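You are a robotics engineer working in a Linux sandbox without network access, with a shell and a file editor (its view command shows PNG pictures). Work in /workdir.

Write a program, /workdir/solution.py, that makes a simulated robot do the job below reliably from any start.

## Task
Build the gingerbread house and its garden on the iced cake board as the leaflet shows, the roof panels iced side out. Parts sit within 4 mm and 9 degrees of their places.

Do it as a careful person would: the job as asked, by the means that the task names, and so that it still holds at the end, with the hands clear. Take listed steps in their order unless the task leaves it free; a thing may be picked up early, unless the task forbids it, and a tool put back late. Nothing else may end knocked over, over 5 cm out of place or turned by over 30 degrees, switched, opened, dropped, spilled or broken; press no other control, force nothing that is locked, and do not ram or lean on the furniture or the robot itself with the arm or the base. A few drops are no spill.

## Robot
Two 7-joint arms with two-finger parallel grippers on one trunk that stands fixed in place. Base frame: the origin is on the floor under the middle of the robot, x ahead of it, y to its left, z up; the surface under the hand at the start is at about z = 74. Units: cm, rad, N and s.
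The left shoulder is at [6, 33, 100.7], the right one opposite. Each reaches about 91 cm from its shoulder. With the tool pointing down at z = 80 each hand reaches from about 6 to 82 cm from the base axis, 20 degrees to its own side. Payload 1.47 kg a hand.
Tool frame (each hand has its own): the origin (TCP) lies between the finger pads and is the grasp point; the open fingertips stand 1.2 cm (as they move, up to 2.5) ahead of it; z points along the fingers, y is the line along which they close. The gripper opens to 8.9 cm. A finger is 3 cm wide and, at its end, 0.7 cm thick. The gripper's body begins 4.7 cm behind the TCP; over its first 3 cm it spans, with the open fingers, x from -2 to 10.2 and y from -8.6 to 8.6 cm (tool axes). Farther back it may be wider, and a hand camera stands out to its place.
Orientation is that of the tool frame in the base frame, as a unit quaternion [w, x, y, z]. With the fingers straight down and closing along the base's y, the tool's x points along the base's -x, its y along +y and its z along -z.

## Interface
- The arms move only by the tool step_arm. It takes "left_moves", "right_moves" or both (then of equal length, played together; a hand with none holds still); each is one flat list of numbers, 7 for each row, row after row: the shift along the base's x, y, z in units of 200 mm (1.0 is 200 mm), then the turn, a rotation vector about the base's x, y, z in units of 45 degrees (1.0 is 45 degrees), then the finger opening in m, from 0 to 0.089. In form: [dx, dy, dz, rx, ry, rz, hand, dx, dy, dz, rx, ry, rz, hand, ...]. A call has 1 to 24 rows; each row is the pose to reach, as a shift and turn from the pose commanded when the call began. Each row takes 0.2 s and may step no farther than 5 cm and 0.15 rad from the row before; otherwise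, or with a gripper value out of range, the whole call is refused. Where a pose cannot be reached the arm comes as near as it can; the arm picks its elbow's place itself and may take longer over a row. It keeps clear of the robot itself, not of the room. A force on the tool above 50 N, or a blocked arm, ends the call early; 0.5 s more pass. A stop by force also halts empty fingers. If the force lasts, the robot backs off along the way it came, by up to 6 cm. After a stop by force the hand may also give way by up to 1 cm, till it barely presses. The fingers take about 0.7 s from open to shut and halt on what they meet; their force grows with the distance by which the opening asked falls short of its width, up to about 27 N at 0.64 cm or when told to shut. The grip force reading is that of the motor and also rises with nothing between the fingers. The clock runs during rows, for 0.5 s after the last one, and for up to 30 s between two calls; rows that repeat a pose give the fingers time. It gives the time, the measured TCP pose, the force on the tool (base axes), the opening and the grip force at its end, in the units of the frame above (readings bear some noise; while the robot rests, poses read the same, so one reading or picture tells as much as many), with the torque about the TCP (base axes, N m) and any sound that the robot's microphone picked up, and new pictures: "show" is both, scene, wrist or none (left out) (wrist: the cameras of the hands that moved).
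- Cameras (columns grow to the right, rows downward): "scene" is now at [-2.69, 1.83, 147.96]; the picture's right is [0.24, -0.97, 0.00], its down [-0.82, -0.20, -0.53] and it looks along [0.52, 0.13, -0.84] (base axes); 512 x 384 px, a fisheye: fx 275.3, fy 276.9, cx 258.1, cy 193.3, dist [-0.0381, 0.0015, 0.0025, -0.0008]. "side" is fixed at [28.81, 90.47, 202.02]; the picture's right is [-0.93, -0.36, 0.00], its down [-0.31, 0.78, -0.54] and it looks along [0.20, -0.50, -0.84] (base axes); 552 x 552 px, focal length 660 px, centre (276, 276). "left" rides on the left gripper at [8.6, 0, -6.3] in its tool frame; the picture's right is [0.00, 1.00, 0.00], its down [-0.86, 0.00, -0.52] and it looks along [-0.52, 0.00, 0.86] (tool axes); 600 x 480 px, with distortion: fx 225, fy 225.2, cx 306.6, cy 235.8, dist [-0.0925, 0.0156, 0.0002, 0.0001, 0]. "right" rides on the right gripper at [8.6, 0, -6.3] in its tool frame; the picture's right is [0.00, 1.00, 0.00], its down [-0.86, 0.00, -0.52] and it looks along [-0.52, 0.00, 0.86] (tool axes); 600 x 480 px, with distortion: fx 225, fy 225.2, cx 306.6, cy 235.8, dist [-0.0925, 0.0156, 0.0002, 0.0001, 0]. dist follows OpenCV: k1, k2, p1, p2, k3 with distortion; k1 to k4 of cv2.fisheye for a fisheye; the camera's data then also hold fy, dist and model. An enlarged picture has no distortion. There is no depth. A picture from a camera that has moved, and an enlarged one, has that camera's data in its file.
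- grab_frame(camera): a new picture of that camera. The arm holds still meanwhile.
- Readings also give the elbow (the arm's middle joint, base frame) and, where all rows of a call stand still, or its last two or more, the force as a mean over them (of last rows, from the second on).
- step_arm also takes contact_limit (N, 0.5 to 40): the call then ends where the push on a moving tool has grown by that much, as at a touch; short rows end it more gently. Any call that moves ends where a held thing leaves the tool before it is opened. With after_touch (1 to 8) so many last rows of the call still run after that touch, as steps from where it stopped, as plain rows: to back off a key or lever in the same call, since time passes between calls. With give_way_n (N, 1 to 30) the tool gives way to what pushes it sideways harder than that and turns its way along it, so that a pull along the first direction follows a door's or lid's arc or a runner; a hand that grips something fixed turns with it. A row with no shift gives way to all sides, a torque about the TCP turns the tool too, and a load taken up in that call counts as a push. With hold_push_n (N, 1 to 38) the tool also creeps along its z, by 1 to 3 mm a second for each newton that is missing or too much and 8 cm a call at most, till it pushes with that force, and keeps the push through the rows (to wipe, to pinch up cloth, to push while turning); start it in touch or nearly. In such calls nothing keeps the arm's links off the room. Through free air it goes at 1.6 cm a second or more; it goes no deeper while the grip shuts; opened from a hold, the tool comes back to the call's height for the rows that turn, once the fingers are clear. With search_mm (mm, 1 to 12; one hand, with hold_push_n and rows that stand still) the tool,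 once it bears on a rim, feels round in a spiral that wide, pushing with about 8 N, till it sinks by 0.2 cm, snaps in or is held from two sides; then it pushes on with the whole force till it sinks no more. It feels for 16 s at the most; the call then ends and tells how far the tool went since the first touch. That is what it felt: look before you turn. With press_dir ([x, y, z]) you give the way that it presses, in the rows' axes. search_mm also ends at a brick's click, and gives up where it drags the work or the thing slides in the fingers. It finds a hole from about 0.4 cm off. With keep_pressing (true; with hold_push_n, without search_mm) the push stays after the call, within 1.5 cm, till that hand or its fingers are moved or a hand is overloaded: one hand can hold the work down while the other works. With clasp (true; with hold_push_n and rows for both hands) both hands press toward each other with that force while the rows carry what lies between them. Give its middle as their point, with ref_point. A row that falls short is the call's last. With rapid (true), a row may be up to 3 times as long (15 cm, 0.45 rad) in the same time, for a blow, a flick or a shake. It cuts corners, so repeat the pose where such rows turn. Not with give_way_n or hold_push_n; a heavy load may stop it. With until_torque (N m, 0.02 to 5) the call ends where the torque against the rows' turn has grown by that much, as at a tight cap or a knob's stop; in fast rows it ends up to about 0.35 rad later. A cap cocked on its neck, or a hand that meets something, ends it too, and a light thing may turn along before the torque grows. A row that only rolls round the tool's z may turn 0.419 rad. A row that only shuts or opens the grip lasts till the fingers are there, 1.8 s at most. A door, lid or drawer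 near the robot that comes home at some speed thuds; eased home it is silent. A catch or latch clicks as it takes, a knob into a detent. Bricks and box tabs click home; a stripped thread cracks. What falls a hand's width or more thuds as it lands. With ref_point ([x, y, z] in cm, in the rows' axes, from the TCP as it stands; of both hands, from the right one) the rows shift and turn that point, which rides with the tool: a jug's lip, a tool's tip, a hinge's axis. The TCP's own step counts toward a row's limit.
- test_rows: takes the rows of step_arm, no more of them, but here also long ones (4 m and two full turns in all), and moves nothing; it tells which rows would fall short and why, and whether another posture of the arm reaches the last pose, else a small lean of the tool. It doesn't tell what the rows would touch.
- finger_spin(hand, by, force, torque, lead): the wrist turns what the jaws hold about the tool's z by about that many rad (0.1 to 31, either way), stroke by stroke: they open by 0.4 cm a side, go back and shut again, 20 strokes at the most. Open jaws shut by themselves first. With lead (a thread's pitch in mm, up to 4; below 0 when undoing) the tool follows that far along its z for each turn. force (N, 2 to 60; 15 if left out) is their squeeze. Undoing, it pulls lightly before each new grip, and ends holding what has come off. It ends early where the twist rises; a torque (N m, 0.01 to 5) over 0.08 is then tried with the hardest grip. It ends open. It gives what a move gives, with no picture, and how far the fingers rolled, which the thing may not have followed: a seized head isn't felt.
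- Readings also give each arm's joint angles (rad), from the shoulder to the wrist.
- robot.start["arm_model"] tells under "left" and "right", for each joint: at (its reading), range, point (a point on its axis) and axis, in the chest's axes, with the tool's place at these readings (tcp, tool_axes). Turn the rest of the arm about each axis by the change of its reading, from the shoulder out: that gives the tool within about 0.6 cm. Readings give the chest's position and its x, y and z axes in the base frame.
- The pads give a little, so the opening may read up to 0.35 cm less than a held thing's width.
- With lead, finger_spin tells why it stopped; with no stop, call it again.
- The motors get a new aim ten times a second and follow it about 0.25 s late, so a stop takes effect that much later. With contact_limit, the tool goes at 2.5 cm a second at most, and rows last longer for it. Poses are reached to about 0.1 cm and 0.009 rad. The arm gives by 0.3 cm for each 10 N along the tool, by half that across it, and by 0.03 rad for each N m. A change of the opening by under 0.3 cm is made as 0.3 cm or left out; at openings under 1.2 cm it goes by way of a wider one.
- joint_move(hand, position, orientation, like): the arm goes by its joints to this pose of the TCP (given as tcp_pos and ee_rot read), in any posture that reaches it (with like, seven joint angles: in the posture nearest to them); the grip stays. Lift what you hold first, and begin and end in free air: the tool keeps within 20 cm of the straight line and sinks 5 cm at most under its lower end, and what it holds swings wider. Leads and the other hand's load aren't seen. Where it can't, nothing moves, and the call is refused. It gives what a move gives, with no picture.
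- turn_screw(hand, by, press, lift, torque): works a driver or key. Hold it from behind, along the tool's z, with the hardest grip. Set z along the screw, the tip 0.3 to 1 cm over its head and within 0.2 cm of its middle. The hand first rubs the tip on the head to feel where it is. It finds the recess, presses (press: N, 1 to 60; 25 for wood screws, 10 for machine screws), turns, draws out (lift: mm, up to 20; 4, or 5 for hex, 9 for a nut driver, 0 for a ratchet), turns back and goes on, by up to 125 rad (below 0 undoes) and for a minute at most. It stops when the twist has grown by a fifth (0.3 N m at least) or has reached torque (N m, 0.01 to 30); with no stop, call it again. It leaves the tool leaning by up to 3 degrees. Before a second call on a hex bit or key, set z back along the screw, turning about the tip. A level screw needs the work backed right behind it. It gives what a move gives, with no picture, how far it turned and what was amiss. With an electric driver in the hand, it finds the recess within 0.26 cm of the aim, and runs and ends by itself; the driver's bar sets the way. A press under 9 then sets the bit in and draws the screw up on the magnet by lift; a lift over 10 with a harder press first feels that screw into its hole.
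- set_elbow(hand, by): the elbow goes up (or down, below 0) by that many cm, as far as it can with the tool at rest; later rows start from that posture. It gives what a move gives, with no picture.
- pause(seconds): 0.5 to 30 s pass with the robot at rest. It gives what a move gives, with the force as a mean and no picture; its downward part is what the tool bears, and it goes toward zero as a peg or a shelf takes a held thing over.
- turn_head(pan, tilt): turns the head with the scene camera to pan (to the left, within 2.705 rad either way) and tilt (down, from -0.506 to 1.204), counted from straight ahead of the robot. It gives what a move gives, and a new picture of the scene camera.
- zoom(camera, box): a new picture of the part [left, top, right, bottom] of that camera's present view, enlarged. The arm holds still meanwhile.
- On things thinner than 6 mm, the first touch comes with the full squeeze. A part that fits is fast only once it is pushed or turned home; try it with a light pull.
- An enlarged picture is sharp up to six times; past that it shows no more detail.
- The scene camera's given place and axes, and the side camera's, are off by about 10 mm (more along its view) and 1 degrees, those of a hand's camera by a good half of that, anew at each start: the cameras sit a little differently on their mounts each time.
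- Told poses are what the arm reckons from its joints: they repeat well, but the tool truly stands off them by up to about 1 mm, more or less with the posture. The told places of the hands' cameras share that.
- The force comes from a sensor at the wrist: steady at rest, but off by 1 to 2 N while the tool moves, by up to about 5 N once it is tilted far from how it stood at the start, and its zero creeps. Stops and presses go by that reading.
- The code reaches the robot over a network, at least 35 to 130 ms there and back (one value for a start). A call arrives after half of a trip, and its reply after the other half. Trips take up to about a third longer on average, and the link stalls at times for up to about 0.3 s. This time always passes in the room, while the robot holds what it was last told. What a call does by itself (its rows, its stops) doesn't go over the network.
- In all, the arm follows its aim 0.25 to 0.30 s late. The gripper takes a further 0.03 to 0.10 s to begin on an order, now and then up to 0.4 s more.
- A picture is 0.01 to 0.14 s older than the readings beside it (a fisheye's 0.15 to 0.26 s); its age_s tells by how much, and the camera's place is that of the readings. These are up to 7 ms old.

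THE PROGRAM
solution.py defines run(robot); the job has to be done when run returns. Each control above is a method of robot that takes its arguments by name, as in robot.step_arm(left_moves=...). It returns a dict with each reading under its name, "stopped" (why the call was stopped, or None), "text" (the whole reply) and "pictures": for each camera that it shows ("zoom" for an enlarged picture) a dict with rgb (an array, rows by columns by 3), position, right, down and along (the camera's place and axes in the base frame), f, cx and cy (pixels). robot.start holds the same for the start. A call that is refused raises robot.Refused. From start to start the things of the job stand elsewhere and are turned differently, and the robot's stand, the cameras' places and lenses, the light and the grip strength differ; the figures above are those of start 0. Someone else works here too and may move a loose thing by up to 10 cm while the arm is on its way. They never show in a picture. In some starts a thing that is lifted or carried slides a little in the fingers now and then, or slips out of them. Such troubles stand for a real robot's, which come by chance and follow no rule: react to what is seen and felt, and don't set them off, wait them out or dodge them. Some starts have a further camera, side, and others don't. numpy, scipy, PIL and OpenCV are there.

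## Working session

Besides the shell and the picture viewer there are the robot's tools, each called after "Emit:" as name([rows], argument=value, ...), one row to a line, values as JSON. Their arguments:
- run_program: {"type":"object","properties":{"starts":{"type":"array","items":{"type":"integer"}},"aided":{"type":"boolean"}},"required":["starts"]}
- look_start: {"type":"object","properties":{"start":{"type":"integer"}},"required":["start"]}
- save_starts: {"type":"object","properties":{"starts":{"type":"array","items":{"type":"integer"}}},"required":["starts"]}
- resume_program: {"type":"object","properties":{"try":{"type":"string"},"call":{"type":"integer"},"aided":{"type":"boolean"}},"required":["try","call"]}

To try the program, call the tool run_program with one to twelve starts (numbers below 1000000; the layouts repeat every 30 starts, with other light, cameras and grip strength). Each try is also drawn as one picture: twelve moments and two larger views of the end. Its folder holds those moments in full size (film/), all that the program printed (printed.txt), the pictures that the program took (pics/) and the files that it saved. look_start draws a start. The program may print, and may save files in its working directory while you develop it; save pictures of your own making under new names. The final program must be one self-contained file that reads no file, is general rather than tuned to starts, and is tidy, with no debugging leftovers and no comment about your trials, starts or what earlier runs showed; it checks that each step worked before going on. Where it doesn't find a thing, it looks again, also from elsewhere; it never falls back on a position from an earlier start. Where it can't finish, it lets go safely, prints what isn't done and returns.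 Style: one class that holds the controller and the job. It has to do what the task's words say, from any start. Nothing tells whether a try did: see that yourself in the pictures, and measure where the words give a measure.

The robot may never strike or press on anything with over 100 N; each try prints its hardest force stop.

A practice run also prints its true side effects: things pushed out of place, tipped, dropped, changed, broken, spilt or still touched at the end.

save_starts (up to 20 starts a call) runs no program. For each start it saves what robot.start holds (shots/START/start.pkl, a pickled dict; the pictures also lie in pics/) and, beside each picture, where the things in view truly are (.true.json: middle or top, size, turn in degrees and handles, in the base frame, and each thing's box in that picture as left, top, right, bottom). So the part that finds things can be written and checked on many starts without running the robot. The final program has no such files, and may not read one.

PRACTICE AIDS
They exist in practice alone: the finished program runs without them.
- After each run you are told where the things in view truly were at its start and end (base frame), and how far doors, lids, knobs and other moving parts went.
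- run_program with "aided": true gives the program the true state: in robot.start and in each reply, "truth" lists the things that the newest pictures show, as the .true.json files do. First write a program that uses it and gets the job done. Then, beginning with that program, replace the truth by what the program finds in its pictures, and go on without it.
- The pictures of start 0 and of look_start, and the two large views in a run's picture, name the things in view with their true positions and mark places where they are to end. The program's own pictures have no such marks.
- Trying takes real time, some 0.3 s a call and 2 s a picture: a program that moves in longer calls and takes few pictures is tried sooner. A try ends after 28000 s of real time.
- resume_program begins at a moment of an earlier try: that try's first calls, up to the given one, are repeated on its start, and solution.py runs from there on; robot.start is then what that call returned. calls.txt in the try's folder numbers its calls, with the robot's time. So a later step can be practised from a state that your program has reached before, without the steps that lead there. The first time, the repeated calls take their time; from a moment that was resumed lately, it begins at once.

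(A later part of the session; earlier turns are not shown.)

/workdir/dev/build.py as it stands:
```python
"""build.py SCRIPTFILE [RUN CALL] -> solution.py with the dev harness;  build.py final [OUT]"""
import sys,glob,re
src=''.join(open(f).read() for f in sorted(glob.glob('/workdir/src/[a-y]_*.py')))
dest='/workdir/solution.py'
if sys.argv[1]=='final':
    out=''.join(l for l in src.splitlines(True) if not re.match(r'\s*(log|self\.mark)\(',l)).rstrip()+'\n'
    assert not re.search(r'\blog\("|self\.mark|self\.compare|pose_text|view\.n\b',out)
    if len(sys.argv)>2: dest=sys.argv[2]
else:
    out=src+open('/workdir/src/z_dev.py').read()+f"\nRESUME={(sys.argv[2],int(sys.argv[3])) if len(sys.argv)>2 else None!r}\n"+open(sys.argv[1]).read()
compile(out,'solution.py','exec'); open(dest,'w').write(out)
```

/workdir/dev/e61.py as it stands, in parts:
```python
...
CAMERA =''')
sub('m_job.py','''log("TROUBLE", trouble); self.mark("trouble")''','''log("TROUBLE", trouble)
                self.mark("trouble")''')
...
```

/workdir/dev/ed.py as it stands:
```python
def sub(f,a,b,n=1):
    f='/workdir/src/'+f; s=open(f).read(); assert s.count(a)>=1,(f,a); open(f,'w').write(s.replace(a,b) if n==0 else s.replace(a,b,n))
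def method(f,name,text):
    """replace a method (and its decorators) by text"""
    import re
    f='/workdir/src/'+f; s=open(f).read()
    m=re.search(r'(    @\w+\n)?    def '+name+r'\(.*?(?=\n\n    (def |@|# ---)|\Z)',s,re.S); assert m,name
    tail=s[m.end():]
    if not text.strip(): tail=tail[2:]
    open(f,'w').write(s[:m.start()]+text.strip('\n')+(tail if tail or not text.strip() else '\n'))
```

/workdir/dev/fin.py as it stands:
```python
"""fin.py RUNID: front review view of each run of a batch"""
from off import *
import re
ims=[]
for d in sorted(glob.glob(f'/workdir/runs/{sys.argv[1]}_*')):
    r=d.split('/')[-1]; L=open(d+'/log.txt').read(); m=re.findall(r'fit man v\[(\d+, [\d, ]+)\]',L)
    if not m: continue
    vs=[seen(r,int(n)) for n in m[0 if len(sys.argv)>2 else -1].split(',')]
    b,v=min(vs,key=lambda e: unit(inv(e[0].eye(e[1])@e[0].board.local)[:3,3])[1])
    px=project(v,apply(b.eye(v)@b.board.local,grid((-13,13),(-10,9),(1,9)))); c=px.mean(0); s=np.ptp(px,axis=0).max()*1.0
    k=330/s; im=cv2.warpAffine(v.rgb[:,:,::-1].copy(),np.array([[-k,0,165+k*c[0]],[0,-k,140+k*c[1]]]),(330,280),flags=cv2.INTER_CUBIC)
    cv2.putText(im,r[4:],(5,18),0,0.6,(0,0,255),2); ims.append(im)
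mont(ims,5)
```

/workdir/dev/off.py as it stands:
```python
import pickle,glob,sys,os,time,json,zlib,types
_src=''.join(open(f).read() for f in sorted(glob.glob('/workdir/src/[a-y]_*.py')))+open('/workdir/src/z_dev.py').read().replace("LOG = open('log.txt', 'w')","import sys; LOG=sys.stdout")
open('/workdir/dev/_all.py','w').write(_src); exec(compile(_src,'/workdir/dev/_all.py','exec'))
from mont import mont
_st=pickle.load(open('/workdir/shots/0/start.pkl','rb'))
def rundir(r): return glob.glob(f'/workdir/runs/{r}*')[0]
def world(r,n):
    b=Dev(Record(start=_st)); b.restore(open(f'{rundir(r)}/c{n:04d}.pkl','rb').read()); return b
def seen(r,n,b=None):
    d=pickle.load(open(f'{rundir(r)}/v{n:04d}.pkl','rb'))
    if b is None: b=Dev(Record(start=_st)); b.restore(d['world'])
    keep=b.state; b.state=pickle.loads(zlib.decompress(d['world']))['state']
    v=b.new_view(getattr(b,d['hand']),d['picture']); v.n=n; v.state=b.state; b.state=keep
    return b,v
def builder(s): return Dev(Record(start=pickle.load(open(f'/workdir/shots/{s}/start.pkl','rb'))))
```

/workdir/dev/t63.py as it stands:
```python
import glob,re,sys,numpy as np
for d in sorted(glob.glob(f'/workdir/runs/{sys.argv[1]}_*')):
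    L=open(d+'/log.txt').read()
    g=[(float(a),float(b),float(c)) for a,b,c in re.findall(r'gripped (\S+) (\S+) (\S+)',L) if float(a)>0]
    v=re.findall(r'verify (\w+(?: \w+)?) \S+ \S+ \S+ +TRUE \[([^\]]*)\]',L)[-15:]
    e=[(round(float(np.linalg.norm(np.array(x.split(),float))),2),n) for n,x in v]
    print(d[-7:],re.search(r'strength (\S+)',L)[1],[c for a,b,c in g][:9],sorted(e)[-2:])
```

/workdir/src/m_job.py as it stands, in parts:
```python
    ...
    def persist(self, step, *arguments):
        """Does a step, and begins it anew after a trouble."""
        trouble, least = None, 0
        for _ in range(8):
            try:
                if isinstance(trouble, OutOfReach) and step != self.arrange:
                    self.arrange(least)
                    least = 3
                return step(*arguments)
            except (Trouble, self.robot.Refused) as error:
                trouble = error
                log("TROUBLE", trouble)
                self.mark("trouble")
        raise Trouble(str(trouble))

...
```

Emit:
run_program(starts=[11,39,40,42,43,44,45,46,47,48,49,60], aided=true)

```text
start 11: the program ran to its end; ended at 1672 s after 678 calls; force stops 0; side effects: none; picture: runs/040_start11/film.png
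truly, at the start (base frame, cm): iced cake board middle [64.6, 13.3, 75.0], turned -80.0 degrees; gingerbread wall middle [48.4, 54.0, 78.2], turned -80.0 degrees; gingerbread gable middle [67.3, 50.8, 80.9], turned -80.0 degrees; gingerbread roof panel middle [55.4, 48.7, 79.2], turned -80.0 degrees; tree foot middle [75.3, -16.7, 77.5], turned -102.0 degrees; tree top middle [80.7, -17.8, 78.8], turned -102.0 degrees; gingerbread man middle [69.9, -15.6, 78.1], turned -102.0 degrees; gingerbread fence middle [64.6, -14.0, 76.6], turned -102.0 degrees; gingerbread wall middle [50.6, 41.4, 78.2], turned -80.0 degrees; gingerbread gable middle [72.7, 51.8, 80.9], turned -80.0 degrees; gingerbread roof panel middle [61.1, 49.7, 79.2], turned -80.0 degrees; tree foot middle [73.2, -26.5, 77.5], turned -102.0 degrees; tree top middle [78.6, -27.6, 78.8], turned -102.0 degrees; gingerbread man middle [67.8, -25.4, 78.1], turned -102.0 degrees; gingerbread fence middle [62.3, -24.7, 76.6], turned -102.0 degrees; candy stick middle [65.6, 39.9, 76.3], turned 10.0 degrees
truly, at the end (base frame, cm): iced cake board middle [64.2, 13.3, 75.0], turned -79.0 degrees; gingerbread wall middle [67.8, 18.6, 78.6], turned -170.0 degrees; gingerbread gable middle [72.2, 14.8, 81.3], turned -79.0 degrees; gingerbread roof panel middle [68.1, 17.3, 84.4], turned -169.0 degrees; tree foot middle [66.6, 24.9, 77.9], turned -169.0 degrees; tree top middle [66.7, 24.9, 79.2], turned -79.0 degrees; gingerbread man middle [58.6, 19.4, 78.5], turned -79.0 degrees; gingerbread fence middle [53.5, 20.7, 77.0], turned -79.0 degrees; gingerbread wall middle [69.4, 9.7, 78.6], turned -170.0 degrees; gingerbread gable middle [65.0, 13.4, 81.3], turned -79.0 degrees; gingerbread roof panel middle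 [69.1, 10.9, 84.4], turned 11.0 degrees; tree foot middle [70.7, 3.3, 77.9], turned 11.0 degrees; tree top middle [70.8, 3.4, 79.2], turned -79.0 degrees; gingerbread man middle [61.2, 5.5, 78.5], turned -79.0 degrees; gingerbread fence middle [56.9, 2.5, 77.0], turned -79.0 degrees; candy stick middle [68.7, 14.1, 87.8], turned 11.0 degrees
The house and its garden are built.

start 39: the program ran to its end; ended at 1548 s after 643 calls; force stops 0; side effects: none; picture: runs/040_start39/film.png
truly, at the start (base frame, cm): iced cake board middle [56.9, 10.9, 75.0], turned -9.0 degrees; gingerbread wall middle [56.0, 50.3, 78.2], turned -82.0 degrees; gingerbread gable middle [74.8, 46.4, 80.9], turned -82.0 degrees; gingerbread roof panel middle [62.9, 44.7, 79.2], turned -82.0 degrees; tree foot middle [73.1, -20.8, 77.5], turned -96.0 degrees; tree top middle [78.6, -21.4, 78.8], turned -96.0 degrees; gingerbread man middle [67.6, -20.2, 78.1], turned -96.0 degrees; gingerbread fence middle [62.2, -19.1, 76.6], turned -96.0 degrees; gingerbread wall middle [57.8, 37.6, 78.2], turned -82.0 degrees; gingerbread gable middle [80.2, 47.1, 80.9], turned -82.0 degrees; gingerbread roof panel middle [68.6, 45.5, 79.2], turned -82.0 degrees; tree foot middle [72.0, -30.7, 77.5], turned -96.0 degrees; tree top middle [77.5, -31.3, 78.8], turned -96.0 degrees; gingerbread man middle [66.5, -30.1, 78.1], turned -96.0 degrees; gingerbread fence middle [61.0, -30.0, 76.6], turned -96.0 degrees; candy stick middle [72.7, 35.6, 76.3], turned 8.0 degrees
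truly, at the end (base frame, cm): iced cake board middle [56.8, 10.2, 75.0], turned -10.0 degrees; gingerbread wall middle [53.1, 15.4, 78.6], turned 80.0 degrees; gingerbread gable middle [58.2, 18.1, 81.3], turned 170.0 degrees; gingerbread roof panel middle [54.4, 15.2, 84.4], turned -100.0 degrees; tree foot middle [46.7, 16.5, 77.9], turned -100.0 degrees; tree top middle [46.8, 16.4, 79.2], turned -10.0 degrees; gingerbread man middle [49.2, 7.0, 78.5], turned -10.0 degrees; gingerbread fence middle [46.2, 2.8, 77.0], turned -10.0 degrees; gingerbread wall middle [62.0, 13.8, 78.6], turned 80.0 degrees; gingerbread gable middle [57.0, 11.0, 81.3], turned 170.0 degrees; gingerbread roof panel middle [60.8, 14.1, 84.4], turned 80.0 degrees; tree foot middle [68.5, 12.8, 77.9], turned -100.0 degrees; tree top middle [68.5, 12.7, 79.2], turned 170.0 degrees; gingerbread man middle [63.0, 4.6, 78.5], turned -10.0 degrees; gingerbread fence middle [64.3, -0.4, 77.0], turned -10.0 degrees; candy stick middle [57.6, 14.5, 87.8], turned 80.0 degrees
The house and its garden are built.

start 40: the program ran to its end; ended at 1493 s after 604 calls; force stops 0; side effects: none; picture: runs/040_start40/film.png
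truly, at the start (base frame, cm): iced cake board middle [66.4, 2.0, 75.0], turned 13.0 degrees; gingerbread wall middle [54.1, 46.0, 78.2], turned -110.0 degrees; gingerbread gable middle [68.8, 33.8, 80.9], turned -110.0 degrees; gingerbread roof panel middle [57.6, 37.9, 79.2], turned -110.0 degrees; tree foot middle [73.3, -29.1, 77.5], turned -90.0 degrees; tree top middle [78.8, -29.1, 78.8], turned -90.0 degrees; gingerbread man middle [67.8, -29.1, 78.1], turned -90.0 degrees; gingerbread fence middle [62.3, -28.6, 76.6], turned -90.0 degrees; gingerbread wall middle [49.7, 34.0, 78.2], turned -110.0 degrees; gingerbread gable middle [74.0, 31.9, 80.9], turned -110.0 degrees; gingerbread roof panel middle [63.0, 36.0, 79.2], turned -110.0 degrees; tree foot middle [73.3, -39.1, 77.5], turned -90.0 degrees; tree top middle [78.8, -39.1, 78.8], turned -90.0 degrees; gingerbread man middle [67.8, -39.1, 78.1], turned -90.0 degrees; gingerbread fence middle [62.3, -39.6, 76.6], turned -90.0 degrees; candy stick middle [62.0, 25.2, 76.3], turned -20.0 degrees
truly, at the end (base frame, cm): iced cake board middle [65.6, 2.2, 75.0], turned 15.0 degrees; gingerbread wall middle [60.1, 5.4, 78.6], turned 105.0 degrees; gingerbread gable middle [63.5, 10.0, 81.3], turned -165.0 degrees; gingerbread roof panel middle [61.3, 5.7, 84.4], turned -75.0 degrees; tree foot middle [53.8, 3.8, 77.9], turned -75.0 degrees; tree top middle [53.8, 3.7, 79.2], turned 15.0 degrees; gingerbread man middle [59.9, -4.0, 78.5], turned 15.0 degrees; gingerbread fence middle [59.0, -9.1, 77.0], turned 15.0 degrees; gingerbread wall middle [68.8, 7.7, 78.6], turned -75.0 degrees; gingerbread gable middle [65.4, 3.1, 81.3], turned -165.0 degrees; gingerbread roof panel middle [67.6, 7.4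, 84.4], turned 105.0 degrees; tree foot middle [75.1, 9.2, 77.9], turned 105.0 degrees; tree top middle [75.0, 9.2, 79.2], turned 15.0 degrees; gingerbread man middle [73.5, -0.4, 78.5], turned 14.0 degrees; gingerbread fence middle [76.8, -4.4, 77.0], turned 15.0 degrees; candy stick middle [64.4, 6.5, 87.8], turned -75.0 degrees
The house and its garden are built.

start 42: the program ran to its end; ended at 1505 s after 606 calls; force stops 0; side effects: none; picture: runs/040_start42/film.png
truly, at the start (base frame, cm): iced cake board middle [53.0, 9.8, 75.0], turned 174.0 degrees; gingerbread wall middle [50.2, 52.6, 78.2], turned -109.0 degrees; gingerbread gable middle [65.0, 40.6, 80.9], turned -109.0 degrees; gingerbread roof panel middle [53.7, 44.5, 79.2], turned -109.0 degrees; tree foot middle [70.6, -18.6, 77.5], turned -85.0 degrees; tree top middle [76.1, -18.2, 78.8], turned -85.0 degrees; gingerbread man middle [65.1, -19.1, 78.1], turned -85.0 degrees; gingerbread fence middle [59.6, -19.0, 76.6], turned -85.0 degrees; gingerbread wall middle [45.9, 40.5, 78.2], turned -109.0 degrees; gingerbread gable middle [70.2, 38.7, 80.9], turned -109.0 degrees; gingerbread roof panel middle [59.2, 42.6, 79.2], turned -109.0 degrees; tree foot middle [71.4, -28.6, 77.5], turned -85.0 degrees; tree top middle [76.9, -28.1, 78.8], turned -85.0 degrees; gingerbread man middle [66.0, -29.0, 78.1], turned -85.0 degrees; gingerbread fence middle [60.5, -30.0, 76.6], turned -85.0 degrees; candy stick middle [58.3, 31.9, 76.3], turned -19.0 degrees
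truly, at the end (base frame, cm): iced cake board middle [52.5, 9.5, 75.0], turned 174.0 degrees; gingerbread wall middle [56.6, 4.6, 78.6], turned 84.0 degrees; gingerbread gable middle [51.7, 1.4, 81.3], turned 174.0 degrees; gingerbread roof panel middle [55.3, 4.6, 84.4], turned 84.0 degrees; tree foot middle [63.0, 3.9, 77.9], turned -96.0 degrees; tree top middle [63.0, 3.9, 79.2], turned 174.0 degrees; gingerbread man middle [59.9, 13.2, 78.5], turned -6.0 degrees; gingerbread fence middle [62.6, 17.7, 77.0], turned 174.0 degrees; gingerbread wall middle [47.6, 5.5, 78.6], turned -96.0 degrees; gingerbread gable middle [52.5, 8.6, 81.3], turned 174.0 degrees; gingerbread roof panel middle [48.8, 5.3, 84.4], turned -96.0 degrees; tree foot middle [41.2, 6.2, 77.9], turned -96.0 degrees; tree top middle [41.2, 6.2, 79.2], turned -6.0 degrees; gingerbread man middle [46.1, 14.8, 78.5], turned -6.0 degrees; gingerbread fence middle [44.4, 19.6, 77.0], turned -6.0 degrees; candy stick middle [52.1, 5.1, 87.8], turned -96.0 degrees
The house and its garden are built.

start 43: the program ran to its end; ended at 1409 s after 588 calls; force stops 0; side effects: none; picture: runs/040_start43/film.png
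truly, at the start (base frame, cm): iced cake board middle [50.6, 4.5, 75.0], turned -1.0 degrees; gingerbread wall middle [54.7, 39.0, 78.2], turned -71.0 degrees; gingerbread gable middle [73.8, 38.9, 80.9], turned -71.0 degrees; gingerbread roof panel middle [62.4, 34.9, 79.2], turned -71.0 degrees; tree foot middle [71.0, -21.0, 77.5], turned -90.0 degrees; tree top middle [76.5, -21.0, 78.8], turned -90.0 degrees; gingerbread man middle [65.5, -21.0, 78.1], turned -90.0 degrees; gingerbread fence middle [60.0, -20.5, 76.6], turned -90.0 degrees; gingerbread wall middle [58.9, 26.9, 78.2], turned -71.0 degrees; gingerbread gable middle [79.0, 40.7, 80.9], turned -71.0 degrees; gingerbread roof panel middle [67.9, 36.8, 79.2], turned -71.0 degrees; tree foot middle [71.0, -31.0, 77.5], turned -90.0 degrees; tree top middle [76.5, -31.0, 78.8], turned -90.0 degrees; gingerbread man middle [65.5, -31.0, 78.1], turned -90.0 degrees; gingerbread fence middle [60.0, -31.5, 76.6], turned -90.0 degrees; candy stick middle [73.9, 27.9, 76.3], turned 19.0 degrees
truly, at the end (base frame, cm): iced cake board middle [51.0, 4.2, 75.0], turned -2.0 degrees; gingerbread wall middle [46.6, 8.9, 78.6], turned -92.0 degrees; gingerbread gable middle [51.3, 12.3, 81.3], turned -2.0 degrees; gingerbread roof panel middle [47.9, 8.8, 84.4], turned -92.0 degrees; tree foot middle [40.2, 9.0, 77.9], turned -92.0 degrees; tree top middle [40.2, 9.1, 79.2], turned 178.0 degrees; gingerbread man middle [43.9, -0.1, 78.5], turned -2.0 degrees; gingerbread fence middle [41.6, -4.8, 77.0], turned -2.0 degrees; gingerbread wall middle [55.6, 8.5, 78.6], turned -93.0 degrees; gingerbread gable middle [51.0, 5.1, 81.3], turned 178.0 degrees; gingerbread roof panel middle [54.4, 8.4, 84.4],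 turned 88.0 degrees; tree foot middle [62.1, 8.3, 77.9], turned -92.0 degrees; tree top middle [62.1, 8.2, 79.2], turned -2.0 degrees; gingerbread man middle [57.8, -0.6, 78.5], turned -2.0 degrees; gingerbread fence middle [60.0, -5.3, 77.0], turned -2.0 degrees; candy stick middle [51.1, 8.5, 87.8], turned -92.0 degrees
The house and its garden are built.

start 44: the program ran to its end; ended at 1465 s after 598 calls; force stops 0; side effects: none; picture: runs/040_start44/film.png
truly, at the start (base frame, cm): iced cake board middle [62.4, 0.8, 75.0], turned -93.0 degrees; gingerbread wall middle [47.6, 41.3, 78.2], turned -96.0 degrees; gingerbread gable middle [64.8, 33.0, 80.9], turned -96.0 degrees; gingerbread roof panel middle [52.9, 34.3, 79.2], turned -96.0 degrees; tree foot middle [71.0, -26.0, 77.5], turned -90.0 degrees; tree top middle [76.5, -26.0, 78.8], turned -90.0 degrees; gingerbread man middle [65.5, -26.0, 78.1], turned -90.0 degrees; gingerbread fence middle [60.0, -25.5, 76.6], turned -90.0 degrees; gingerbread wall middle [46.3, 28.5, 78.2], turned -96.0 degrees; gingerbread gable middle [70.3, 32.5, 80.9], turned -96.0 degrees; gingerbread roof panel middle [58.7, 33.7, 79.2], turned -96.0 degrees; tree foot middle [71.0, -36.0, 77.5], turned -90.0 degrees; tree top middle [76.5, -36.0, 78.8], turned -90.0 degrees; gingerbread man middle [65.5, -36.0, 78.1], turned -90.0 degrees; gingerbread fence middle [60.0, -36.5, 76.6], turned -90.0 degrees; candy stick middle [60.3, 23.0, 76.3], turned -6.0 degrees
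truly, at the end (base frame, cm): iced cake board middle [62.0, 1.2, 75.0], turned -91.0 degrees; gingerbread wall middle [66.5, 5.6, 78.6], turned 179.0 degrees; gingerbread gable middle [70.1, 1.1, 81.3], turned -91.0 degrees; gingerbread roof panel middle [66.6, 4.4, 84.4], turned 179.0 degrees; tree foot middle [66.6, 12.2, 77.9], turned -1.0 degrees; tree top middle [66.7, 12.2, 79.2], turned -91.0 degrees; gingerbread man middle [57.6, 8.3, 78.5], turned -91.0 degrees; gingerbread fence middle [52.9, 10.6, 77.0], turned -91.0 degrees; gingerbread wall middle [66.3, -3.4, 78.6], turned 179.0 degrees; gingerbread gable middle [62.7, 1.2, 81.3], turned -91.0 degrees; gingerbread roof panel middle [66.5, -2.2, 84.4], turned -1.0 degrees; tree foot middle [66.3, -9.8, 77.9], turned -1.0 degrees; tree top middle [66.4, -9.8, 79.2], turned -91.0 degrees; gingerbread man middle [57.4, -5.7, 78.5], turned -91.0 degrees; gingerbread fence middle [52.7, -7.9, 77.0], turned -91.0 degrees; candy stick middle [66.5, 1.1, 87.8], turned -1.0 degrees
The house and its garden are built.

start 45: the program ran to its end; ended at 1600 s after 622 calls; force stops 0; side effects: none; picture: runs/040_start45/film.png
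truly, at the start (base frame, cm): iced cake board middle [52.7, 9.8, 75.0], turned 18.0 degrees; gingerbread wall middle [45.6, 48.7, 78.2], turned -89.0 degrees; gingerbread gable middle [63.7, 42.7, 80.9], turned -89.0 degrees; gingerbread roof panel middle [51.7, 42.4, 79.2], turned -89.0 degrees; tree foot middle [74.0, -17.8, 77.5], turned -96.0 degrees; tree top middle [79.5, -18.4, 78.8], turned -96.0 degrees; gingerbread man middle [68.5, -17.2, 78.1], turned -96.0 degrees; gingerbread fence middle [63.1, -16.1, 76.6], turned -96.0 degrees; gingerbread wall middle [45.9, 35.9, 78.2], turned -89.0 degrees; gingerbread gable middle [69.2, 42.8, 80.9], turned -89.0 degrees; gingerbread roof panel middle [57.5, 42.5, 79.2], turned -89.0 degrees; tree foot middle [72.9, -27.7, 77.5], turned -96.0 degrees; tree top middle [78.4, -28.3, 78.8], turned -96.0 degrees; gingerbread man middle [67.4, -27.1, 78.1], turned -96.0 degrees; gingerbread fence middle [61.9, -27.0, 76.6], turned -96.0 degrees; candy stick middle [60.5, 32.2, 76.3], turned 1.0 degrees
truly, at the end (base frame, cm): iced cake board middle [52.3, 9.8, 75.0], turned 19.0 degrees; gingerbread wall middle [46.6, 12.6, 78.6], turned -70.0 degrees; gingerbread gable middle [49.7, 17.5, 81.3], turned -161.0 degrees; gingerbread roof panel middle [47.8, 13.0, 84.4], turned -71.0 degrees; tree foot middle [40.5, 10.5, 77.9], turned -70.0 degrees; tree top middle [40.4, 10.6, 79.2], turned -160.0 degrees; gingerbread man middle [47.3, 3.2, 78.5], turned 20.0 degrees; gingerbread fence middle [46.7, -1.9, 77.0], turned 20.0 degrees; gingerbread wall middle [55.1, 15.5, 78.6], turned -70.0 degrees; gingerbread gable middle [52.1, 10.6, 81.3], turned -161.0 degrees; gingerbread roof panel middle [53.9, 15.1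, 84.4], turned 109.0 degrees; tree foot middle [61.1, 17.8, 77.9], turned -70.0 degrees; tree top middle [61.0, 17.8, 79.2], turned 20.0 degrees; gingerbread man middle [60.4, 8.0, 78.5], turned 19.0 degrees; gingerbread fence middle [64.0, 4.3, 77.0], turned 19.0 degrees; candy stick middle [50.9, 14.0, 87.8], turned -71.0 degrees
The house and its garden are built.

start 46: the program ran to its end; ended at 1926 s after 765 calls; force stops 0; side effects: none; picture: runs/040_start46/film.png
truly, at the start (base frame, cm): iced cake board middle [62.4, 6.8, 75.0], turned -95.0 degrees; gingerbread wall middle [45.1, 43.4, 78.2], turned -84.0 degrees; gingerbread gable middle [63.7, 39.0, 80.9], turned -84.0 degrees; gingerbread roof panel middle [51.7, 37.7, 79.2], turned -84.0 degrees; tree foot middle [71.0, -21.0, 77.5], turned -90.0 degrees; tree top middle [76.5, -21.0, 78.8], turned -90.0 degrees; gingerbread man middle [65.5, -21.0, 78.1], turned -90.0 degrees; gingerbread fence middle [60.0, -20.5, 76.6], turned -90.0 degrees; gingerbread wall middle [46.5, 30.7, 78.2], turned -84.0 degrees; gingerbread gable middle [69.1, 39.6, 80.9], turned -84.0 degrees; gingerbread roof panel middle [57.5, 38.3, 79.2], turned -84.0 degrees; tree foot middle [71.0, -31.0, 77.5], turned -90.0 degrees; tree top middle [76.5, -31.0, 78.8], turned -90.0 degrees; gingerbread man middle [65.5, -31.0, 78.1], turned -90.0 degrees; gingerbread fence middle [60.0, -31.5, 76.6], turned -90.0 degrees; candy stick middle [61.3, 28.3, 76.3], turned 6.0 degrees
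truly, at the end (base frame, cm): iced cake board middle [61.6, 7.2, 75.0], turned -93.0 degrees; gingerbread wall middle [66.3, 11.5, 78.6], turned -4.0 degrees; gingerbread gable middle [69.7, 6.8, 81.3], turned -94.0 degrees; gingerbread roof panel middle [66.3, 10.3, 84.4], turned 176.0 degrees; tree foot middle [66.7, 17.9, 77.9], turned -3.0 degrees; tree top middle [66.6, 17.9, 79.2], turned -93.0 degrees; gingerbread man middle [57.6, 14.4, 78.5], turned -94.0 degrees; gingerbread fence middle [52.9, 17.0, 77.0], turned 87.0 degrees; gingerbread wall middle [65.8, 2.5, 78.6], turned 176.0 degrees; gingerbread gable middle [62.5, 7.3, 81.3], turned -94.0 degrees; gingerbread roof panel middle [66.0, 3.8, 84.4], turned -4.0 degrees; tree foot middle [65.4, -4.0, 77.9], turned -3.0 degrees; tree top middle [65.4, -4.0, 79.2], turned -94.0 degrees; gingerbread man middle [56.6, 0.5, 78.5], turned -93.0 degrees; gingerbread fence middle [51.8, -1.5, 77.0], turned -93.0 degrees; candy stick middle [66.1, 7.1, 87.8], turned -4.0 degrees
The house and its garden are built.

start 47: the program ran to its end; ended at 1615 s after 649 calls; force stops 0; side effects: none; picture: runs/040_start47/film.png
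truly, at the start (base frame, cm): iced cake board middle [61.5, 8.5, 75.0], turned -93.0 degrees; gingerbread wall middle [47.2, 53.1, 78.2], turned -106.0 degrees; gingerbread gable middle [62.9, 42.1, 80.9], turned -106.0 degrees; gingerbread roof panel middle [51.3, 45.3, 79.2], turned -106.0 degrees; tree foot middle [65.2, -19.9, 77.5], turned -81.0 degrees; tree top middle [70.6, -19.0, 78.8], turned -81.0 degrees; gingerbread man middle [59.8, -20.7, 78.1], turned -81.0 degrees; gingerbread fence middle [54.2, -21.0, 76.6], turned -81.0 degrees; gingerbread wall middle [43.8, 40.8, 78.2], turned -106.0 degrees; gingerbread gable middle [68.2, 40.6, 80.9], turned -106.0 degrees; gingerbread roof panel middle [56.9, 43.8, 79.2], turned -106.0 degrees; tree foot middle [66.7, -29.7, 77.5], turned -81.0 degrees; tree top middle [72.1, -28.9, 78.8], turned -81.0 degrees; gingerbread man middle [61.3, -30.6, 78.1], turned -81.0 degrees; gingerbread fence middle [55.9, -31.9, 76.6], turned -81.0 degrees; candy stick middle [56.7, 33.0, 76.3], turned -16.0 degrees
truly, at the end (base frame, cm): iced cake board middle [60.7, 9.0, 75.0], turned -92.0 degrees; gingerbread wall middle [65.4, 13.4, 78.6], turned 178.0 degrees; gingerbread gable middle [68.8, 8.8, 81.3], turned -92.0 degrees; gingerbread roof panel middle [65.1, 12.2, 84.4], turned 178.0 degrees; tree foot middle [65.5, 19.8, 77.9], turned -2.0 degrees; tree top middle [65.4, 19.8, 79.2], turned -92.0 degrees; gingerbread man middle [56.4, 16.1, 78.5], turned -91.0 degrees; gingerbread fence middle [51.8, 18.6, 77.0], turned 88.0 degrees; gingerbread wall middle [65.1, 4.4, 78.6], turned 178.0 degrees; gingerbread gable middle [61.7, 9.1, 81.3], turned 88.0 degrees; gingerbread roof panel middle [65.0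, 5.7, 84.4], turned -2.0 degrees; tree foot middle [64.8, -2.2, 77.9], turned -2.0 degrees; tree top middle [64.7, -2.1, 79.2], turned -92.0 degrees; gingerbread man middle [55.9, 2.1, 78.5], turned -92.0 degrees; gingerbread fence middle [51.1, 0.0, 77.0], turned -92.0 degrees; candy stick middle [65.1, 8.9, 87.8], turned -2.0 degrees
The house and its garden are built.

start 48: the program ran to its end; ended at 1559 s after 636 calls; force stops 0; side effects: none; picture: runs/040_start48/film.png
truly, at the start (base frame, cm): iced cake board middle [67.3, 9.6, 75.0], turned -15.0 degrees; gingerbread wall middle [52.0, 47.2, 78.2], turned -89.0 degrees; gingerbread gable middle [70.1, 41.1, 80.9], turned -89.0 degrees; gingerbread roof panel middle [58.1, 40.9, 79.2], turned -89.0 degrees; tree foot middle [72.3, -15.0, 77.5], turned -88.0 degrees; tree top middle [77.8, -14.8, 78.8], turned -88.0 degrees; gingerbread man middle [66.8, -15.1, 78.1], turned -88.0 degrees; gingerbread fence middle [61.3, -14.8, 76.6], turned -88.0 degrees; gingerbread wall middle [52.2, 34.4, 78.2], turned -89.0 degrees; gingerbread gable middle [75.6, 41.2, 80.9], turned -89.0 degrees; gingerbread roof panel middle [63.9, 41.0, 79.2], turned -89.0 degrees; tree foot middle [72.6, -25.0, 77.5], turned -88.0 degrees; tree top middle [78.1, -24.8, 78.8], turned -88.0 degrees; gingerbread man middle [67.1, -25.1, 78.1], turned -88.0 degrees; gingerbread fence middle [61.6, -25.8, 76.6], turned -88.0 degrees; candy stick middle [66.8, 30.6, 76.3], turned 1.0 degrees
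truly, at the end (base frame, cm): iced cake board middle [66.6, 9.6, 75.0], turned -15.0 degrees; gingerbread wall middle [63.4, 15.0, 78.6], turned 76.0 degrees; gingerbread gable middle [68.7, 17.4, 81.3], turned -15.0 degrees; gingerbread roof panel middle [64.6, 14.8, 84.4], turned -105.0 degrees; tree foot middle [57.2, 16.7, 77.9], turned -104.0 degrees; tree top middle [57.2, 16.6, 79.2], turned -14.0 degrees; gingerbread man middle [58.8, 6.9, 78.5], turned -14.0 degrees; gingerbread fence middle [55.5, 3.0, 77.0], turned -15.0 degrees; gingerbread wall middle [72.1, 12.7, 78.6], turned 76.0 degrees; gingerbread gable middle [66.9, 10.4, 81.3], turned 165.0 degrees; gingerbread roof panel middle [70.9, 12.9, 84.4], turned 75.0 degrees; tree foot middle [78.4, 11.1, 77.9], turned -104.0 degrees; tree top middle [78.5, 11.1, 79.2], turned 165.0 degrees; gingerbread man middle [72.3, 3.5, 78.5], turned -14.0 degrees; gingerbread fence middle [73.3, -1.6, 77.0], turned -14.0 degrees; candy stick middle [67.8, 13.9, 87.8], turned 75.0 degrees
The house and its garden are built.

start 49: the program ran to its end; ended at 1495 s after 593 calls; force stops 0; side effects: none; picture: runs/040_start49/film.png
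truly, at the start (base frame, cm): iced cake board middle [47.5, 14.8, 75.0], turned -19.0 degrees; gingerbread wall middle [49.2, 52.4, 78.2], turned -90.0 degrees; gingerbread gable middle [67.3, 46.1, 80.9], turned -90.0 degrees; gingerbread roof panel middle [55.3, 46.1, 79.2], turned -90.0 degrees; tree foot middle [71.5, -11.6, 77.5], turned -88.0 degrees; tree top middle [77.0, -11.4, 78.8], turned -88.0 degrees; gingerbread man middle [66.0, -11.8, 78.1], turned -88.0 degrees; gingerbread fence middle [60.5, -11.5, 76.6], turned -88.0 degrees; gingerbread wall middle [49.3, 39.6, 78.2], turned -90.0 degrees; gingerbread gable middle [72.8, 46.2, 80.9], turned -90.0 degrees; gingerbread roof panel middle [61.1, 46.1, 79.2], turned -90.0 degrees; tree foot middle [71.9, -21.6, 77.5], turned -88.0 degrees; tree top middle [77.3, -21.4, 78.8], turned -88.0 degrees; gingerbread man middle [66.4, -21.8, 78.1], turned -88.0 degrees; gingerbread fence middle [60.9, -22.5, 76.6], turned -88.0 degrees; candy stick middle [63.9, 35.7, 76.3], turned 0.0 degrees
truly, at the end (base frame, cm): iced cake board middle [47.5, 14.8, 75.0], turned -19.0 degrees; gingerbread wall middle [44.7, 20.5, 78.6], turned 71.0 degrees; gingerbread gable middle [50.1, 22.5, 81.3], turned -19.0 degrees; gingerbread roof panel middle [45.9, 20.3, 84.4], turned -109.0 degrees; tree foot middle [38.5, 22.6, 77.9], turned -109.0 degrees; tree top middle [38.5, 22.6, 79.2], turned 162.0 degrees; gingerbread man middle [39.4, 12.9, 78.5], turned -19.0 degrees; gingerbread fence middle [35.8, 9.1, 77.0], turned -19.0 degrees; gingerbread wall middle [53.2, 17.7, 78.6], turned 71.0 degrees; gingerbread gable middle [47.8, 15.6, 81.3], turned 161.0 degrees; gingerbread roof panel middle [52.1,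 18.1, 84.4], turned 71.0 degrees; tree foot middle [59.3, 15.6, 77.9], turned -109.0 degrees; tree top middle [59.3, 15.6, 79.2], turned 161.0 degrees; gingerbread man middle [52.7, 8.3, 78.5], turned -19.0 degrees; gingerbread fence middle [53.3, 3.2, 77.0], turned -19.0 degrees; candy stick middle [49.0, 19.2, 87.8], turned 71.0 degrees
The house and its garden are built.

start 60: the program ran to its end; ended at 1641 s after 650 calls; force stops 0; side effects: none; picture: runs/040_start60/film.png
truly, at the start (base frame, cm): iced cake board middle [51.1, 14.6, 75.0], turned 170.0 degrees; gingerbread wall middle [47.7, 59.6, 78.2], turned -115.0 degrees; gingerbread gable middle [61.2, 46.1, 80.9], turned -115.0 degrees; gingerbread roof panel middle [50.3, 51.3, 79.2], turned -115.0 degrees; tree foot middle [73.1, -9.7, 77.5], turned -86.0 degrees; tree top middle [78.6, -9.3, 78.8], turned -86.0 degrees; gingerbread man middle [67.6, -10.0, 78.1], turned -86.0 degrees; gingerbread fence middle [62.1, -9.8, 76.6], turned -86.0 degrees; gingerbread wall middle [42.2, 48.1, 78.2], turned -115.0 degrees; gingerbread gable middle [66.2, 43.8, 80.9], turned -115.0 degrees; gingerbread roof panel middle [55.6, 48.8, 79.2], turned -115.0 degrees; tree foot middle [73.7, -19.6, 77.5], turned -86.0 degrees; tree top middle [79.2, -19.3, 78.8], turned -86.0 degrees; gingerbread man middle [68.2, -20.0, 78.1], turned -86.0 degrees; gingerbread fence middle [62.8, -20.8, 76.6], turned -86.0 degrees; candy stick middle [53.6, 38.2, 76.3], turned -25.0 degrees
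truly, at the end (base frame, cm): iced cake board middle [50.8, 13.9, 75.0], turned 170.0 degrees; gingerbread wall middle [54.5, 8.8, 78.6], turned 80.0 degrees; gingerbread gable middle [49.5, 6.0, 81.3], turned 171.0 degrees; gingerbread roof panel middle [53.3, 9.1, 84.4], turned 81.0 degrees; tree foot middle [60.9, 7.7, 77.9], turned -100.0 degrees; tree top middle [61.0, 7.6, 79.2], turned 170.0 degrees; gingerbread man middle [58.4, 17.2, 78.5], turned -10.0 degrees; gingerbread fence middle [61.4, 21.4, 77.0], turned -10.0 degrees; gingerbread wall middle [45.7, 10.3, 78.6], turned 81.0 degrees; gingerbread gable middle [50.6, 13.1, 81.3], turned 171.0 degrees; gingerbread roof panel middle [46.9, 10.1, 84.4], turned -99.0 degrees; tree foot middle [39.2, 11.3, 77.9], turned -99.0 degrees; tree top middle [39.2, 11.4, 79.2], turned -10.0 degrees; gingerbread man middle [44.6, 19.5, 78.5], turned -10.0 degrees; gingerbread fence middle [43.2, 24.5, 77.0], turned -10.0 degrees; candy stick middle [50.0, 9.5, 87.8], turned -99.0 degrees
The house and its garden are built.
```

```bash
cd /workdir; for d in runs/040_*; do echo $d; grep -h TROUBLE $d/log.txt | cut -c1-110 | uniq -c | head -12; done; grep "MOVED \(candy\|roof\|man\|fence\|tree top\)" runs/040_*/log.txt | cut -c1-120; cd dev; python t63.py 040; python fin.py 040
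```

```text
runs/040_start11
runs/040_start39
      1 TROUBLE the roof panel does not sit in its place
runs/040_start40
runs/040_start42
runs/040_start43
runs/040_start44
runs/040_start45
runs/040_start46
      1 TROUBLE no way to take the yellow gumdrop
      2 TROUBLE the wall did not go into its place
      1 TROUBLE the roof panel has slipped out of the fingers
      2 TROUBLE the fence did not go into its place
      2 TROUBLE the man did not go into its place
runs/040_start47
      3 TROUBLE the wall did not go into its place
      1 TROUBLE the tree foot did not go into its place
runs/040_start48
runs/040_start49
runs/040_start60
      1 TROUBLE the wall did not go into its place
runs/040_start45/log.txt:   #501 MOVED candy stick 6 [-0.19  0.06  0.  ]
runs/040_start45/log.txt:   #589 MOVED roof panel 5 [-0.19  0.06  0.  ]
runs/040_start46/log.txt:   #644 MOVED fence 15 [0.2  0.02 0.  ]
runs/040_start47/log.txt:   #329 MOVED roof panel 4 [ 0.21 -0.09  0.  ]
runs/040_start47/log.txt:   #329 MOVED roof panel 5 [0.2  0.01 0.  ]
runs/040_start47/log.txt:   #329 MOVED candy stick 6 [0.2  0.01 0.  ]
runs/040_start47/log.txt:   #330 MOVED roof panel 5 [ 0.21 -0.09  0.  ]
runs/040_start47/log.txt:   #330 MOVED candy stick 6 [ 0.21 -0.09  0.  ]
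start11 22.6 [6.9, 5.1, 5.4, 5.0, 4.8, 5.6] [(0.18, 'man'), (0.19, 'tree top')]
start39 22.9 [4.2, 5.4, 4.8, 4.8, 5.0, 5.8] [(0.15, 'candy stick'), (0.16, 'tree top')]
start40 20.0 [6.5, 8.9, 8.1, 6.6, 6.6, 6.7] [(0.2, 'tree foot'), (0.2, 'tree top')]
start42 23.0 [6.8, 5.8, 6.4, 4.7, 5.3, 6.3] [(0.12, 'tree top'), (0.13, 'man')]
start43 18.6 [6.1, 4.7, 6.0, 6.7] [(0.18, 'roof panel'), (0.21, 'candy stick')]
start44 22.6 [6.3, 4.6, 5.7, 5.5, 5.3, 5.1] [(0.12, 'wall'), (0.2, 'gable')]
start45 18.0 [6.6, 7.0, 5.7, 6.9, 6.4] [(0.21, 'tree foot'), (0.29, 'tree top')]
start46 22.8 [6.0, 5.1, 4.9, 3.1, 6.0, 5.5] [(0.15, 'gable'), (0.15, 'man')]
start47 19.6 [6.2, 5.2, 6.1, 5.7, 4.9] [(0.19, 'tree top'), (0.22, 'roof panel')]
start48 22.0 [7.9, 5.3, 7.0, 6.2, 6.5, 6.8] [(0.21, 'fence'), (0.21, 'man')]
start49 23.3 [4.4, 4.3, 4.4, 4.4, 4.8, 6.9] [(0.16, 'candy stick'), (0.18, 'roof panel')]
start60 23.2 [4.3, 4.6, 5.6, 6.9, 4.5, 4.1, 5.1] [(0.16, 'tree top'), (0.21, 'roof panel')]
```

View /workdir/pics/m.png

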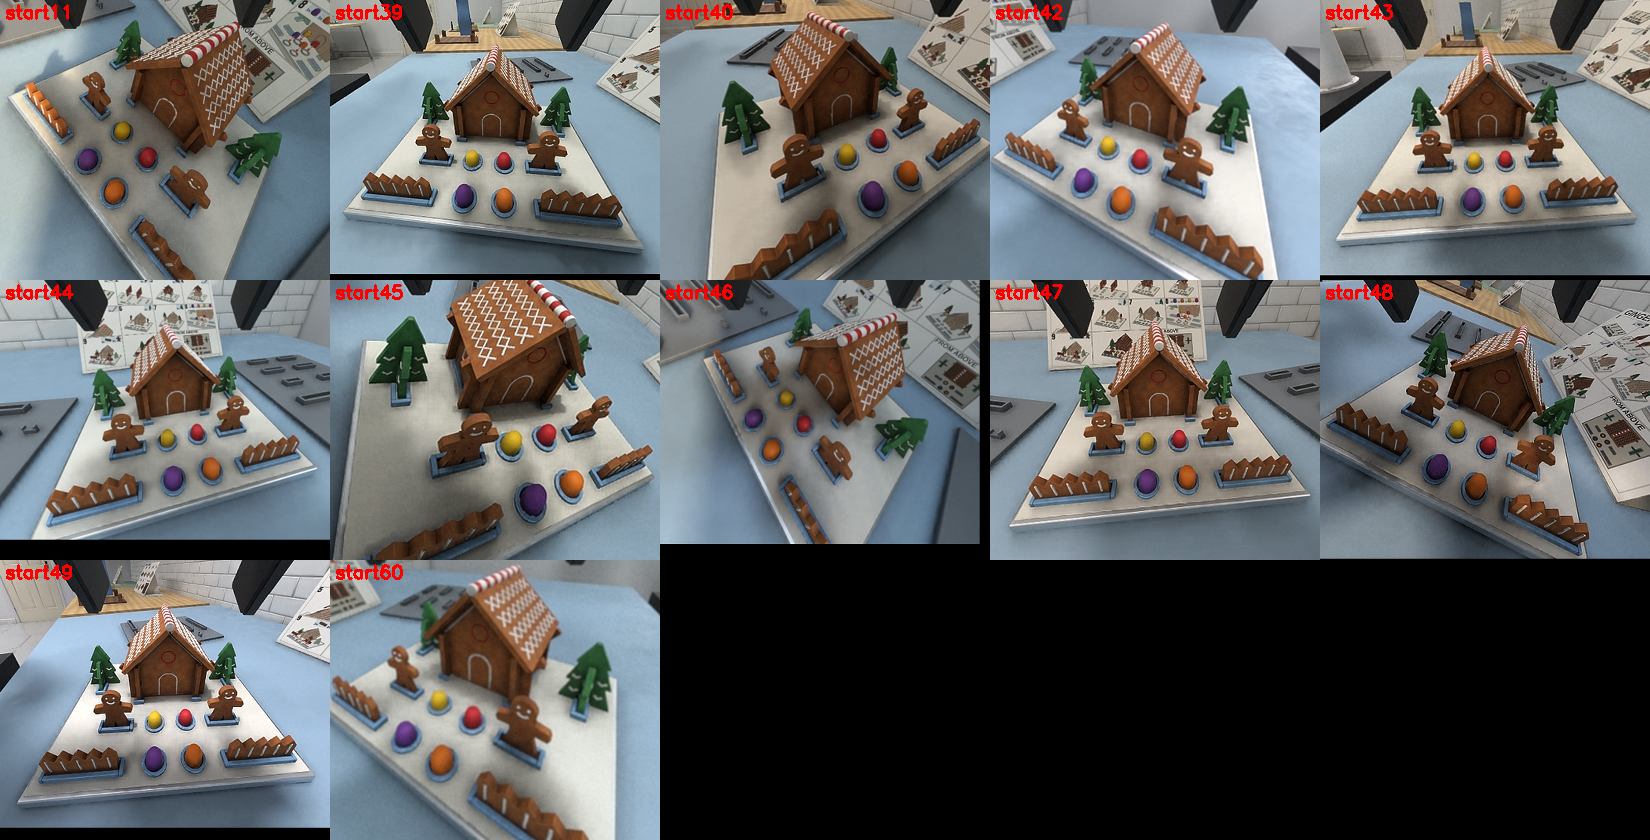

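```bash
cd /workdir; ls runs/040_start60 | grep -v "^[vc][0-9]" ; ls runs/040_start60/film | head -20; ls runs/040_start60/pics | tail -4; cat dev/fin.py; python dev/build.py final; cp solution.py dev/final_v1.py; grep -n "open(\|pickle\|truth\|import " solution.py; tail -62 solution.py
```

```text
calls.txt
film
film.png
log.txt
pics
printed.txt
solution.py
trace.pkl
00_0s.png
01_65s.png
02_121s.png
03_175s.png
04_248s.png
05_387s.png
06_538s.png
07_835s.png
08_982s.png
09_1167s.png
10_1442s.png
11_1641s.png
708_zoom.json
708_zoom.png
709_zoom.json
709_zoom.png
"""fin.py RUNID: front review view of each run of a batch"""
from off import *
import re
ims=[]
for d in sorted(glob.glob(f'/workdir/runs/{sys.argv[1]}_*')):
    r=d.split('/')[-1]; L=open(d+'/log.txt').read(); m=re.findall(r'fit man v\[(\d+, [\d, ]+)\]',L)
    if not m: continue
    vs=[seen(r,int(n)) for n in m[0 if len(sys.argv)>2 else -1].split(',')]
    b,v=min(vs,key=lambda e: unit(inv(e[0].eye(e[1])@e[0].board.local)[:3,3])[1])
    px=project(v,apply(b.eye(v)@b.board.local,grid((-13,13),(-10,9),(1,9)))); c=px.mean(0); s=np.ptp(px,axis=0).max()*1.0
    k=330/s; im=cv2.warpAffine(v.rgb[:,:,::-1].copy(),np.array([[-k,0,165+k*c[0]],[0,-k,140+k*c[1]]]),(330,280),flags=cv2.INTER_CUBIC)
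    cv2.putText(im,r[4:],(5,18),0,0.6,(0,0,255),2); ims.append(im)
mont(ims,5)
6:import contextlib
7:import functools
8:import itertools
9:from types import SimpleNamespace as Record
11:import cv2
12:import numpy as np
13:from numpy.linalg import inv, norm
14:from scipy.optimize import least_squares
15:from scipy.spatial.transform import Rotation
        raise Trouble(str(trouble))

    def review(self):
        """Looks the board over from several sides, and reopens the steps that no longer hold."""
        hand = self.free_hands(self.board.local[:3, 3])[0]
        hand.gap = 8.9
        self.inspect(self.board, hand)
        views = self.circle(hand, apply(self.board.local, (0, 0, ICING + 3)), 17, 24, (20, 35, 50), 3)
        if not views:
            raise Trouble("the board is not to be seen")
        for part in self.parts:
            part.done = self.verify(part, views, 2.2) and abs(self.misplacement(part)[0][0]) < 0.6
            part.loose = not part.done
            if part.done:
                part.local = part.place
        return all(part.done for part in self.parts)

    def finish(self, part):
        """Installs a part, unless that would mean pulling it out from under another."""
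        if any(other.done and other.name == CARRIES.get(part.name) for other in self.parts):
            self.find(part)
            if not self.seated(part):
                raise Trouble(f"the {part.name} has shifted under the parts on it")
        else:
            self.install(part)
        if part.name in ON_RIDGE:
            self.centre(part)
        self.attach(part, self.board, self.board.local @ part.place)
        part.done, part.loose = True, False

    def work(self):
        """Finds everything, brings it within reach, and builds."""
        self.persist(self.survey)
        self.persist(self.arrange)
        self.build()

    def build(self):
        """Does the leaflet's steps in their order, till a last look shows that all of them hold."""
        for _ in range(4):
            for part in self.parts:
                if not part.done:
                    self.persist(self.finish, part)
            if self.persist(self.review):
                if not self.drawn:
                    return
                self.persist(self.put_back)
                if self.persist(self.review):
                    return

    def run(self):
        """Does the job, takes the hands away, and tells what is left undone."""
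        for step in (self.work, self.release, self.put_back, self.withdraw):
            try:
                step()
            except (Trouble, self.robot.Refused) as trouble:
                print(f"Gave up: {trouble}.")
        undone = [part.name for part in self.parts if not part.done]
        print(f"Not done: {', '.join(undone)}." if undone else "The house and its garden are built.")


def run(robot):
    Builder(robot).run()
```

```bash
cd /workdir/dev; python - <<'E'
from ed import *
sub('m_job.py','''                trouble = error
''','''                trouble = error
                print(f"Setback: {trouble}.")
''')
E
cd ..; python dev/build.py final; cp solution.py dev/final_v1.py; grep -n -A16 "def persist" solution.py
```

```text
1975:    def persist(self, step, *arguments):
1976-        """Does a step, and begins it anew after a trouble."""
1977-        trouble, least = None, 0
1978-        for _ in range(8):
1979-            try:
1980-                if isinstance(trouble, OutOfReach) and step != self.arrange:
1981-                    self.arrange(least)
1982-                    least = 3
1983-                return step(*arguments)
1984-            except (Trouble, self.robot.Refused) as error:
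1985-                trouble = error
1986-                print(f"Setback: {trouble}.")
1987-        raise Trouble(str(trouble))
1988-
1989-    def review(self):
1990-        """Looks the board over from several sides, and reopens the steps that no longer hold."""
1991-        hand = self.free_hands(self.board.local[:3, 3])[0]
```

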